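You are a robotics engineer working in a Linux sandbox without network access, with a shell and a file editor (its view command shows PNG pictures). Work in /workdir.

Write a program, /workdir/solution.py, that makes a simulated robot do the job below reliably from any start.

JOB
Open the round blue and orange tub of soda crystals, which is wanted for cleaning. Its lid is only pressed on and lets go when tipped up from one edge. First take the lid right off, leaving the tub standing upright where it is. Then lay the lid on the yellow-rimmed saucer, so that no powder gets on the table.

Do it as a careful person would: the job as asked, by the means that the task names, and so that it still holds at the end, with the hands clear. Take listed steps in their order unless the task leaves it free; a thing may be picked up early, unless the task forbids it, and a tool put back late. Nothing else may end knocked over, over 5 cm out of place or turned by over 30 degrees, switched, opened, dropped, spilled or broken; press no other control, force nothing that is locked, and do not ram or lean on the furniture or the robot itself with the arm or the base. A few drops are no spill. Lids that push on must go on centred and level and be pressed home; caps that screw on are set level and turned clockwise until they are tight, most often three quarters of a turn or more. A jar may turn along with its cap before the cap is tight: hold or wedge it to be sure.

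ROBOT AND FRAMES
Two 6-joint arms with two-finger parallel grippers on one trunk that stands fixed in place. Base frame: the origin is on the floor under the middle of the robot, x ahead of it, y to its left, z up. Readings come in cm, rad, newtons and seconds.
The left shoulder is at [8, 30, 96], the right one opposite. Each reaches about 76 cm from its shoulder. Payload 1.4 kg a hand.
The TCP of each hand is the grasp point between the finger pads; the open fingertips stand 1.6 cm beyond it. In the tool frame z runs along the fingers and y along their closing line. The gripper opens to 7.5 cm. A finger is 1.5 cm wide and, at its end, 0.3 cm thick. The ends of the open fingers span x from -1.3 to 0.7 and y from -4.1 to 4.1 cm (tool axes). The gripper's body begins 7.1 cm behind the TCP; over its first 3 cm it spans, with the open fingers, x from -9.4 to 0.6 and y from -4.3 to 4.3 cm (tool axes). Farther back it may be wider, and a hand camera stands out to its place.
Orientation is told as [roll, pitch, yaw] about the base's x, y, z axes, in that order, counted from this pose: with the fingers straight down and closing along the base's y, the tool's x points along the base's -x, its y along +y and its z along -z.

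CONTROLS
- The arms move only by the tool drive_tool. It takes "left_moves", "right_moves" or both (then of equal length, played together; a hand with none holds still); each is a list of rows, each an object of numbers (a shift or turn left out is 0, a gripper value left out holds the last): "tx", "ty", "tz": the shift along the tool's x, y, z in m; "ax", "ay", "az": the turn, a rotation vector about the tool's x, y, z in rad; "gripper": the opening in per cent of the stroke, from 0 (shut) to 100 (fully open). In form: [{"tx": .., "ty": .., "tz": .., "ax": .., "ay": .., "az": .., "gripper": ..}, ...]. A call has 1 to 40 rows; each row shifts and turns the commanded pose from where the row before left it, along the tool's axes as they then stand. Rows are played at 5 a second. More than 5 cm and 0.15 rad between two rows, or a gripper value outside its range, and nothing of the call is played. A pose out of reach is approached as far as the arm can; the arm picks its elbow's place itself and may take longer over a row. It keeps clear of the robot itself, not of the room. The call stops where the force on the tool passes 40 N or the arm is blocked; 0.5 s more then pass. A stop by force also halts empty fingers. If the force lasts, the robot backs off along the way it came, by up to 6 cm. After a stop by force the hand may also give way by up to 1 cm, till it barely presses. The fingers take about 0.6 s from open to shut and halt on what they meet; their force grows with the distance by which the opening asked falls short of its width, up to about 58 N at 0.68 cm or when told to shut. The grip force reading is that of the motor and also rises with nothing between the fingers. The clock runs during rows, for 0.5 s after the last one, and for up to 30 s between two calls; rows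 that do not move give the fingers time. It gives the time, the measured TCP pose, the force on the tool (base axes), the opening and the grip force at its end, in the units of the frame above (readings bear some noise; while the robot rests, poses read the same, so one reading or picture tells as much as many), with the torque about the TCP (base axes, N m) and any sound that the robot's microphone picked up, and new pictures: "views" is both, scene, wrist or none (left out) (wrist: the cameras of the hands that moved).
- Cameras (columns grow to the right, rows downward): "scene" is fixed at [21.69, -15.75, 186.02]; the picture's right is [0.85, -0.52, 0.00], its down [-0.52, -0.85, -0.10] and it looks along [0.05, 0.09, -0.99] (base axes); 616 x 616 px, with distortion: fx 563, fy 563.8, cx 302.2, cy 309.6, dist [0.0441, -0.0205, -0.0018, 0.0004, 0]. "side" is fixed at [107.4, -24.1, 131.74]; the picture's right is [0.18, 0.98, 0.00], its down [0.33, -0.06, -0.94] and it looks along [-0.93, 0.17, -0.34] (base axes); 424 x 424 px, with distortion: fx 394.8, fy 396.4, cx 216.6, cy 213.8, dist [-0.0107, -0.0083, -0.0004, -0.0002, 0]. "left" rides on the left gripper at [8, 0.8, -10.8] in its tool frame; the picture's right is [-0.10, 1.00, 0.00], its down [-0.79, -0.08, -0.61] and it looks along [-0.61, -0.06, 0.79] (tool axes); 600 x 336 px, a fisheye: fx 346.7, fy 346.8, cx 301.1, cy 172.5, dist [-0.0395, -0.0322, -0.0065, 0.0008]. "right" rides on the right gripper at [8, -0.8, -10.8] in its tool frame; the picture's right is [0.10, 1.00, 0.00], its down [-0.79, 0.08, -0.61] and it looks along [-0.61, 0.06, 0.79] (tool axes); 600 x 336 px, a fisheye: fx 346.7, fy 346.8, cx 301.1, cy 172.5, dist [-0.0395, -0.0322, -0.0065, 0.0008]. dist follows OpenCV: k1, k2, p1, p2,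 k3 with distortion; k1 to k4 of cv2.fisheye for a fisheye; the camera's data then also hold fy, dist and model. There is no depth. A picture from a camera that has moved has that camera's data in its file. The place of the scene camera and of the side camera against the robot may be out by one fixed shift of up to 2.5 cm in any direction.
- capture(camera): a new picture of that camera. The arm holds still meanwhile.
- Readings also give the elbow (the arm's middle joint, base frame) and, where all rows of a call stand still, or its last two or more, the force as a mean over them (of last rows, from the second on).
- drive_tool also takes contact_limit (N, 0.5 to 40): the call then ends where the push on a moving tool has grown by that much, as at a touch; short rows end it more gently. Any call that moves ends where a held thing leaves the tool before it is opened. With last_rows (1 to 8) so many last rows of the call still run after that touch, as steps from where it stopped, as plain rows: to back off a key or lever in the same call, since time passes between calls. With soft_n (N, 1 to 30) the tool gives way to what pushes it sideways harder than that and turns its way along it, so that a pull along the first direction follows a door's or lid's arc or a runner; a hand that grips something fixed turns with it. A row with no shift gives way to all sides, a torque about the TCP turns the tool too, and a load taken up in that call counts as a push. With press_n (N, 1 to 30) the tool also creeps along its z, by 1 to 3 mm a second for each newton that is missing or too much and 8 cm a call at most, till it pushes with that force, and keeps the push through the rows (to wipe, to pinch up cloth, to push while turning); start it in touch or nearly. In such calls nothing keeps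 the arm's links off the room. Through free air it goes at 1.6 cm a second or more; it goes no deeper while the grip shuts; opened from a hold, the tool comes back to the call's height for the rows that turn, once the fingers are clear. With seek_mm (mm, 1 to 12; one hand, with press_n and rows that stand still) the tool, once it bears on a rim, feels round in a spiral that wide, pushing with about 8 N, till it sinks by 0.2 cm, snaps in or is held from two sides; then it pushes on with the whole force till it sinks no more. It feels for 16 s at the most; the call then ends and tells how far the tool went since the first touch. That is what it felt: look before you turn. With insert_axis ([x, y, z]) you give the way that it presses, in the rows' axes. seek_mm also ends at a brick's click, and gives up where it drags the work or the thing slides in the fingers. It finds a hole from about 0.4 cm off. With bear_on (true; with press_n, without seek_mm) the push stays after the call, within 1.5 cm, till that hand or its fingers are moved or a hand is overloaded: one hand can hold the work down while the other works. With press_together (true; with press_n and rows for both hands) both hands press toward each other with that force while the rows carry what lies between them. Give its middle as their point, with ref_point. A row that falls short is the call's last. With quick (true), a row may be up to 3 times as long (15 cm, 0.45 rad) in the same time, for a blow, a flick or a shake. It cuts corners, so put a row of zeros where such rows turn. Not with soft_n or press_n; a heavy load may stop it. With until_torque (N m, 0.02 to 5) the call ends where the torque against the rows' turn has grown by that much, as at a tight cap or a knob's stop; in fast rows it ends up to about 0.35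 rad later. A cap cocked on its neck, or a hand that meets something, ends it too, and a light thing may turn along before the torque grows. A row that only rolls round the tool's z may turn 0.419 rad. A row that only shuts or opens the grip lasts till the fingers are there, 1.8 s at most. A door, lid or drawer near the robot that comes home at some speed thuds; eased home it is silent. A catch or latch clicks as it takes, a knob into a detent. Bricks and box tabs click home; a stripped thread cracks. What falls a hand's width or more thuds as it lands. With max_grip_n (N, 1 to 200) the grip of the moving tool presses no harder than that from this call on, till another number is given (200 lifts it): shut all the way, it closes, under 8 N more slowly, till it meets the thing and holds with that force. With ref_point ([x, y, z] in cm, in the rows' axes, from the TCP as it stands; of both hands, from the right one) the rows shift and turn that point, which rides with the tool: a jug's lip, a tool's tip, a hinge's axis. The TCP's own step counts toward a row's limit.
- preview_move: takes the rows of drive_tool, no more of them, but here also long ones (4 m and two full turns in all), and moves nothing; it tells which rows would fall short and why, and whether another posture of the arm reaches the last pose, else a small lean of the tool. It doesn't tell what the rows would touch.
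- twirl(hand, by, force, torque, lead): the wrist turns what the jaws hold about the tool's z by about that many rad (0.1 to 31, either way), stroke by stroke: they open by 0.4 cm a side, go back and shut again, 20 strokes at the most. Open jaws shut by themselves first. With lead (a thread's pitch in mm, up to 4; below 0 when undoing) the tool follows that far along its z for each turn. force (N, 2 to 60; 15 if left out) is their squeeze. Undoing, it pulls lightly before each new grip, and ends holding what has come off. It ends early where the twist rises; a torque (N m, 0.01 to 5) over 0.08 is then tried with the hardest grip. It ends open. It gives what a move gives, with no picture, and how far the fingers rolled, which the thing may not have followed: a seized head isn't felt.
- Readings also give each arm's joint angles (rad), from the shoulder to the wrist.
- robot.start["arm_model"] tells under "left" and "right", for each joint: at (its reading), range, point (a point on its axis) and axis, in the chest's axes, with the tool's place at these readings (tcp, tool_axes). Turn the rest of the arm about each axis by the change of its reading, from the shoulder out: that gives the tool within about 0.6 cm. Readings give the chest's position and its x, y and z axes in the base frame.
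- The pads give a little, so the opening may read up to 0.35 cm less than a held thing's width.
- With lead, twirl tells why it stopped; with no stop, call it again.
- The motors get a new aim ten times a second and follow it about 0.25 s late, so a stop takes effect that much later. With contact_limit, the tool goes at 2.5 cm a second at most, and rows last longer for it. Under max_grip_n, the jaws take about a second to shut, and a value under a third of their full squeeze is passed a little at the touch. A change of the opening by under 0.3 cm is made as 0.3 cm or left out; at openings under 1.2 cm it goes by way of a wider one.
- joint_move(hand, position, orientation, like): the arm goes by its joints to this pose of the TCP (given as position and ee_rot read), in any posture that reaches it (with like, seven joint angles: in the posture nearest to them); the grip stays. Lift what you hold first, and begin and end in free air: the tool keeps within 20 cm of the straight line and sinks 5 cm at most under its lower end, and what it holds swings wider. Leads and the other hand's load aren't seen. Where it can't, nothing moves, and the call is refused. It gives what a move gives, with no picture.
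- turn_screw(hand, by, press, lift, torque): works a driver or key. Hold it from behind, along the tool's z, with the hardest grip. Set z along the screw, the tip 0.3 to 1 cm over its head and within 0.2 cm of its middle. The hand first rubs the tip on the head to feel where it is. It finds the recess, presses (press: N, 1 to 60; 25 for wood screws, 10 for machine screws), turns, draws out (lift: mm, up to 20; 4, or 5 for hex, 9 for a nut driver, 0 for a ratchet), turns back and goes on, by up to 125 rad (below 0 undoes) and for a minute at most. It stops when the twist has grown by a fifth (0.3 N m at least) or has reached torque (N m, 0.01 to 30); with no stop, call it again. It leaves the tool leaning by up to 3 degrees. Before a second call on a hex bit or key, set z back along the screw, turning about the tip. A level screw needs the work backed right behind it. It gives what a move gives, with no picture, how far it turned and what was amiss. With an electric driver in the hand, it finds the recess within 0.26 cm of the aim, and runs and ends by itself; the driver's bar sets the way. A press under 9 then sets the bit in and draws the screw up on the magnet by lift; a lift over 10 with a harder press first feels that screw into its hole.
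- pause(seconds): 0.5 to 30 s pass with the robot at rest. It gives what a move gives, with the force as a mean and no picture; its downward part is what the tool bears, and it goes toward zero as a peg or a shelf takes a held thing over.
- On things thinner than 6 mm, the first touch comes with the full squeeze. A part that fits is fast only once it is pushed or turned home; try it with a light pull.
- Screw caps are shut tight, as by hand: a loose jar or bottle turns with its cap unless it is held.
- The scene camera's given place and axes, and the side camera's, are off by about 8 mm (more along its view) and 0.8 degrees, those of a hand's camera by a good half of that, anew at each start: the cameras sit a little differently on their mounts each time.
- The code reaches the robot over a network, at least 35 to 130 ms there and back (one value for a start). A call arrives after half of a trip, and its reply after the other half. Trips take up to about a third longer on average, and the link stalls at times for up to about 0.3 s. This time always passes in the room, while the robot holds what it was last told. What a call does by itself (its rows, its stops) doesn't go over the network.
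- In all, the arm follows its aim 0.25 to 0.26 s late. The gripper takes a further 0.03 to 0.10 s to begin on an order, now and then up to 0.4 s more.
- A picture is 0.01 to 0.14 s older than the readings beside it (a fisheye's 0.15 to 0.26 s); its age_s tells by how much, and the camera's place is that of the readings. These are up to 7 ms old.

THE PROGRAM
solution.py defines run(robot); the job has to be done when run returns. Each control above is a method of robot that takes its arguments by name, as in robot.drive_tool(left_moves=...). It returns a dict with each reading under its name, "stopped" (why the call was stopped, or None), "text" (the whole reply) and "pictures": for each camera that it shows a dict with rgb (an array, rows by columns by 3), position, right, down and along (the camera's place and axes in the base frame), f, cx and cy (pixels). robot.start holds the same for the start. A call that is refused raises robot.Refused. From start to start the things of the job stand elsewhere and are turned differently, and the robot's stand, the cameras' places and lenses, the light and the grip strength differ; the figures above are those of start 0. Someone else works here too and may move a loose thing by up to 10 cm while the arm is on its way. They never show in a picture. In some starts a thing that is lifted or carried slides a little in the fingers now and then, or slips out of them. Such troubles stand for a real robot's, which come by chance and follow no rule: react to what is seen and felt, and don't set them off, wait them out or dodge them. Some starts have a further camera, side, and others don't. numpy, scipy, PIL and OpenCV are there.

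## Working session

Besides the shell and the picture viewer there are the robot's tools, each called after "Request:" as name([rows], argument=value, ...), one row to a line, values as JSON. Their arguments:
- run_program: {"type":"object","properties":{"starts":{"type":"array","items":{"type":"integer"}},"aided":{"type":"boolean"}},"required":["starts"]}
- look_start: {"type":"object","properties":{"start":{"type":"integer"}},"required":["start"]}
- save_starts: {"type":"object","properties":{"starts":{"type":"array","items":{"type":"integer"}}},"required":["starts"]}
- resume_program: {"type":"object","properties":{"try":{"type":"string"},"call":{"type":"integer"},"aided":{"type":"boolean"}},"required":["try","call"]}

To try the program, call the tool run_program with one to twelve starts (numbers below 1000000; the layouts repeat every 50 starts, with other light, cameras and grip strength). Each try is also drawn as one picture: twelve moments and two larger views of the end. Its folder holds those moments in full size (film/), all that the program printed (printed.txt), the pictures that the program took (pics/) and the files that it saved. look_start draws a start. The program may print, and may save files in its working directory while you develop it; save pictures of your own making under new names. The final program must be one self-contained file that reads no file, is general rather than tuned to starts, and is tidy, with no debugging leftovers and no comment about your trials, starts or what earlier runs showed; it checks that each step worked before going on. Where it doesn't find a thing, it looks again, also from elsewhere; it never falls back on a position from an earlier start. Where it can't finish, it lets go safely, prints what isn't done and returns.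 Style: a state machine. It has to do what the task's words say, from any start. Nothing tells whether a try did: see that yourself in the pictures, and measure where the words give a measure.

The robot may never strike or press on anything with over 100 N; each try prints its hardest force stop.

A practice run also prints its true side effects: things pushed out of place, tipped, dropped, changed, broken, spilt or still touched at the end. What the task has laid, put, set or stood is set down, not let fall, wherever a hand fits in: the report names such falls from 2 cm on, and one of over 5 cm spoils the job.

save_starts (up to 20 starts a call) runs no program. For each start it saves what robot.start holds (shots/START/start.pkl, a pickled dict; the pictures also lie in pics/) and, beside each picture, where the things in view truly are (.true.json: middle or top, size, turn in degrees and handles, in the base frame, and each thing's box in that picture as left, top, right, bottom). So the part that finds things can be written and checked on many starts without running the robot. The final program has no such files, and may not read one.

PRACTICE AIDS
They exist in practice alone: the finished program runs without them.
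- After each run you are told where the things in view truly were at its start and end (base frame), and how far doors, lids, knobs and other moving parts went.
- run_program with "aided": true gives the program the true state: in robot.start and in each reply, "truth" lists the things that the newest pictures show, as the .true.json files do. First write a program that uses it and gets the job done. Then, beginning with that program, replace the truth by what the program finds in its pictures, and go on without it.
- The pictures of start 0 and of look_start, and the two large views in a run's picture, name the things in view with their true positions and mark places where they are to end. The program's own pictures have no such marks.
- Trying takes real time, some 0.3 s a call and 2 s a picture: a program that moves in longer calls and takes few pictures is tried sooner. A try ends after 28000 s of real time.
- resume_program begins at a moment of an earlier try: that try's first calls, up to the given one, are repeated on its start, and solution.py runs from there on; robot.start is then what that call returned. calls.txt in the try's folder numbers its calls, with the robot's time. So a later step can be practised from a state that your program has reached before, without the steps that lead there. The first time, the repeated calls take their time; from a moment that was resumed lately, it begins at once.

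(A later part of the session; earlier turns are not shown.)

View /workdir/v/ends.png

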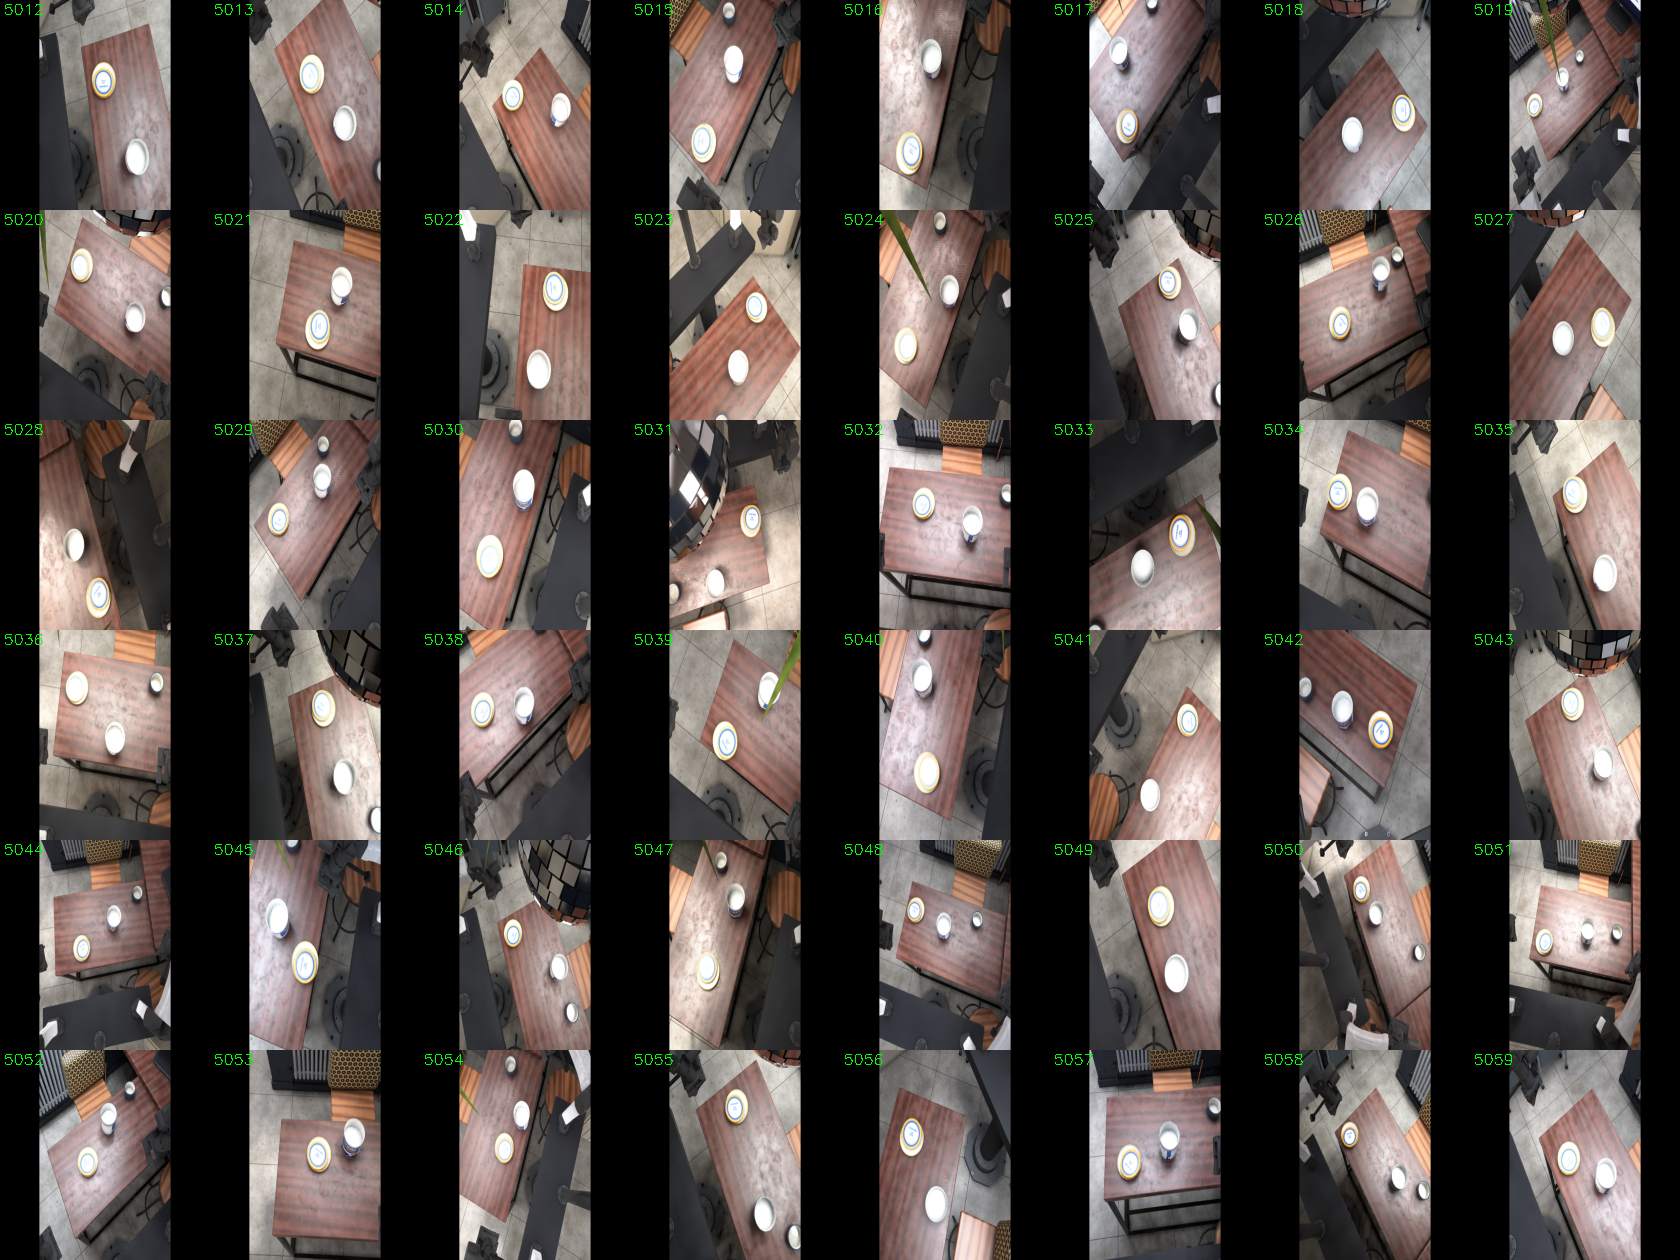

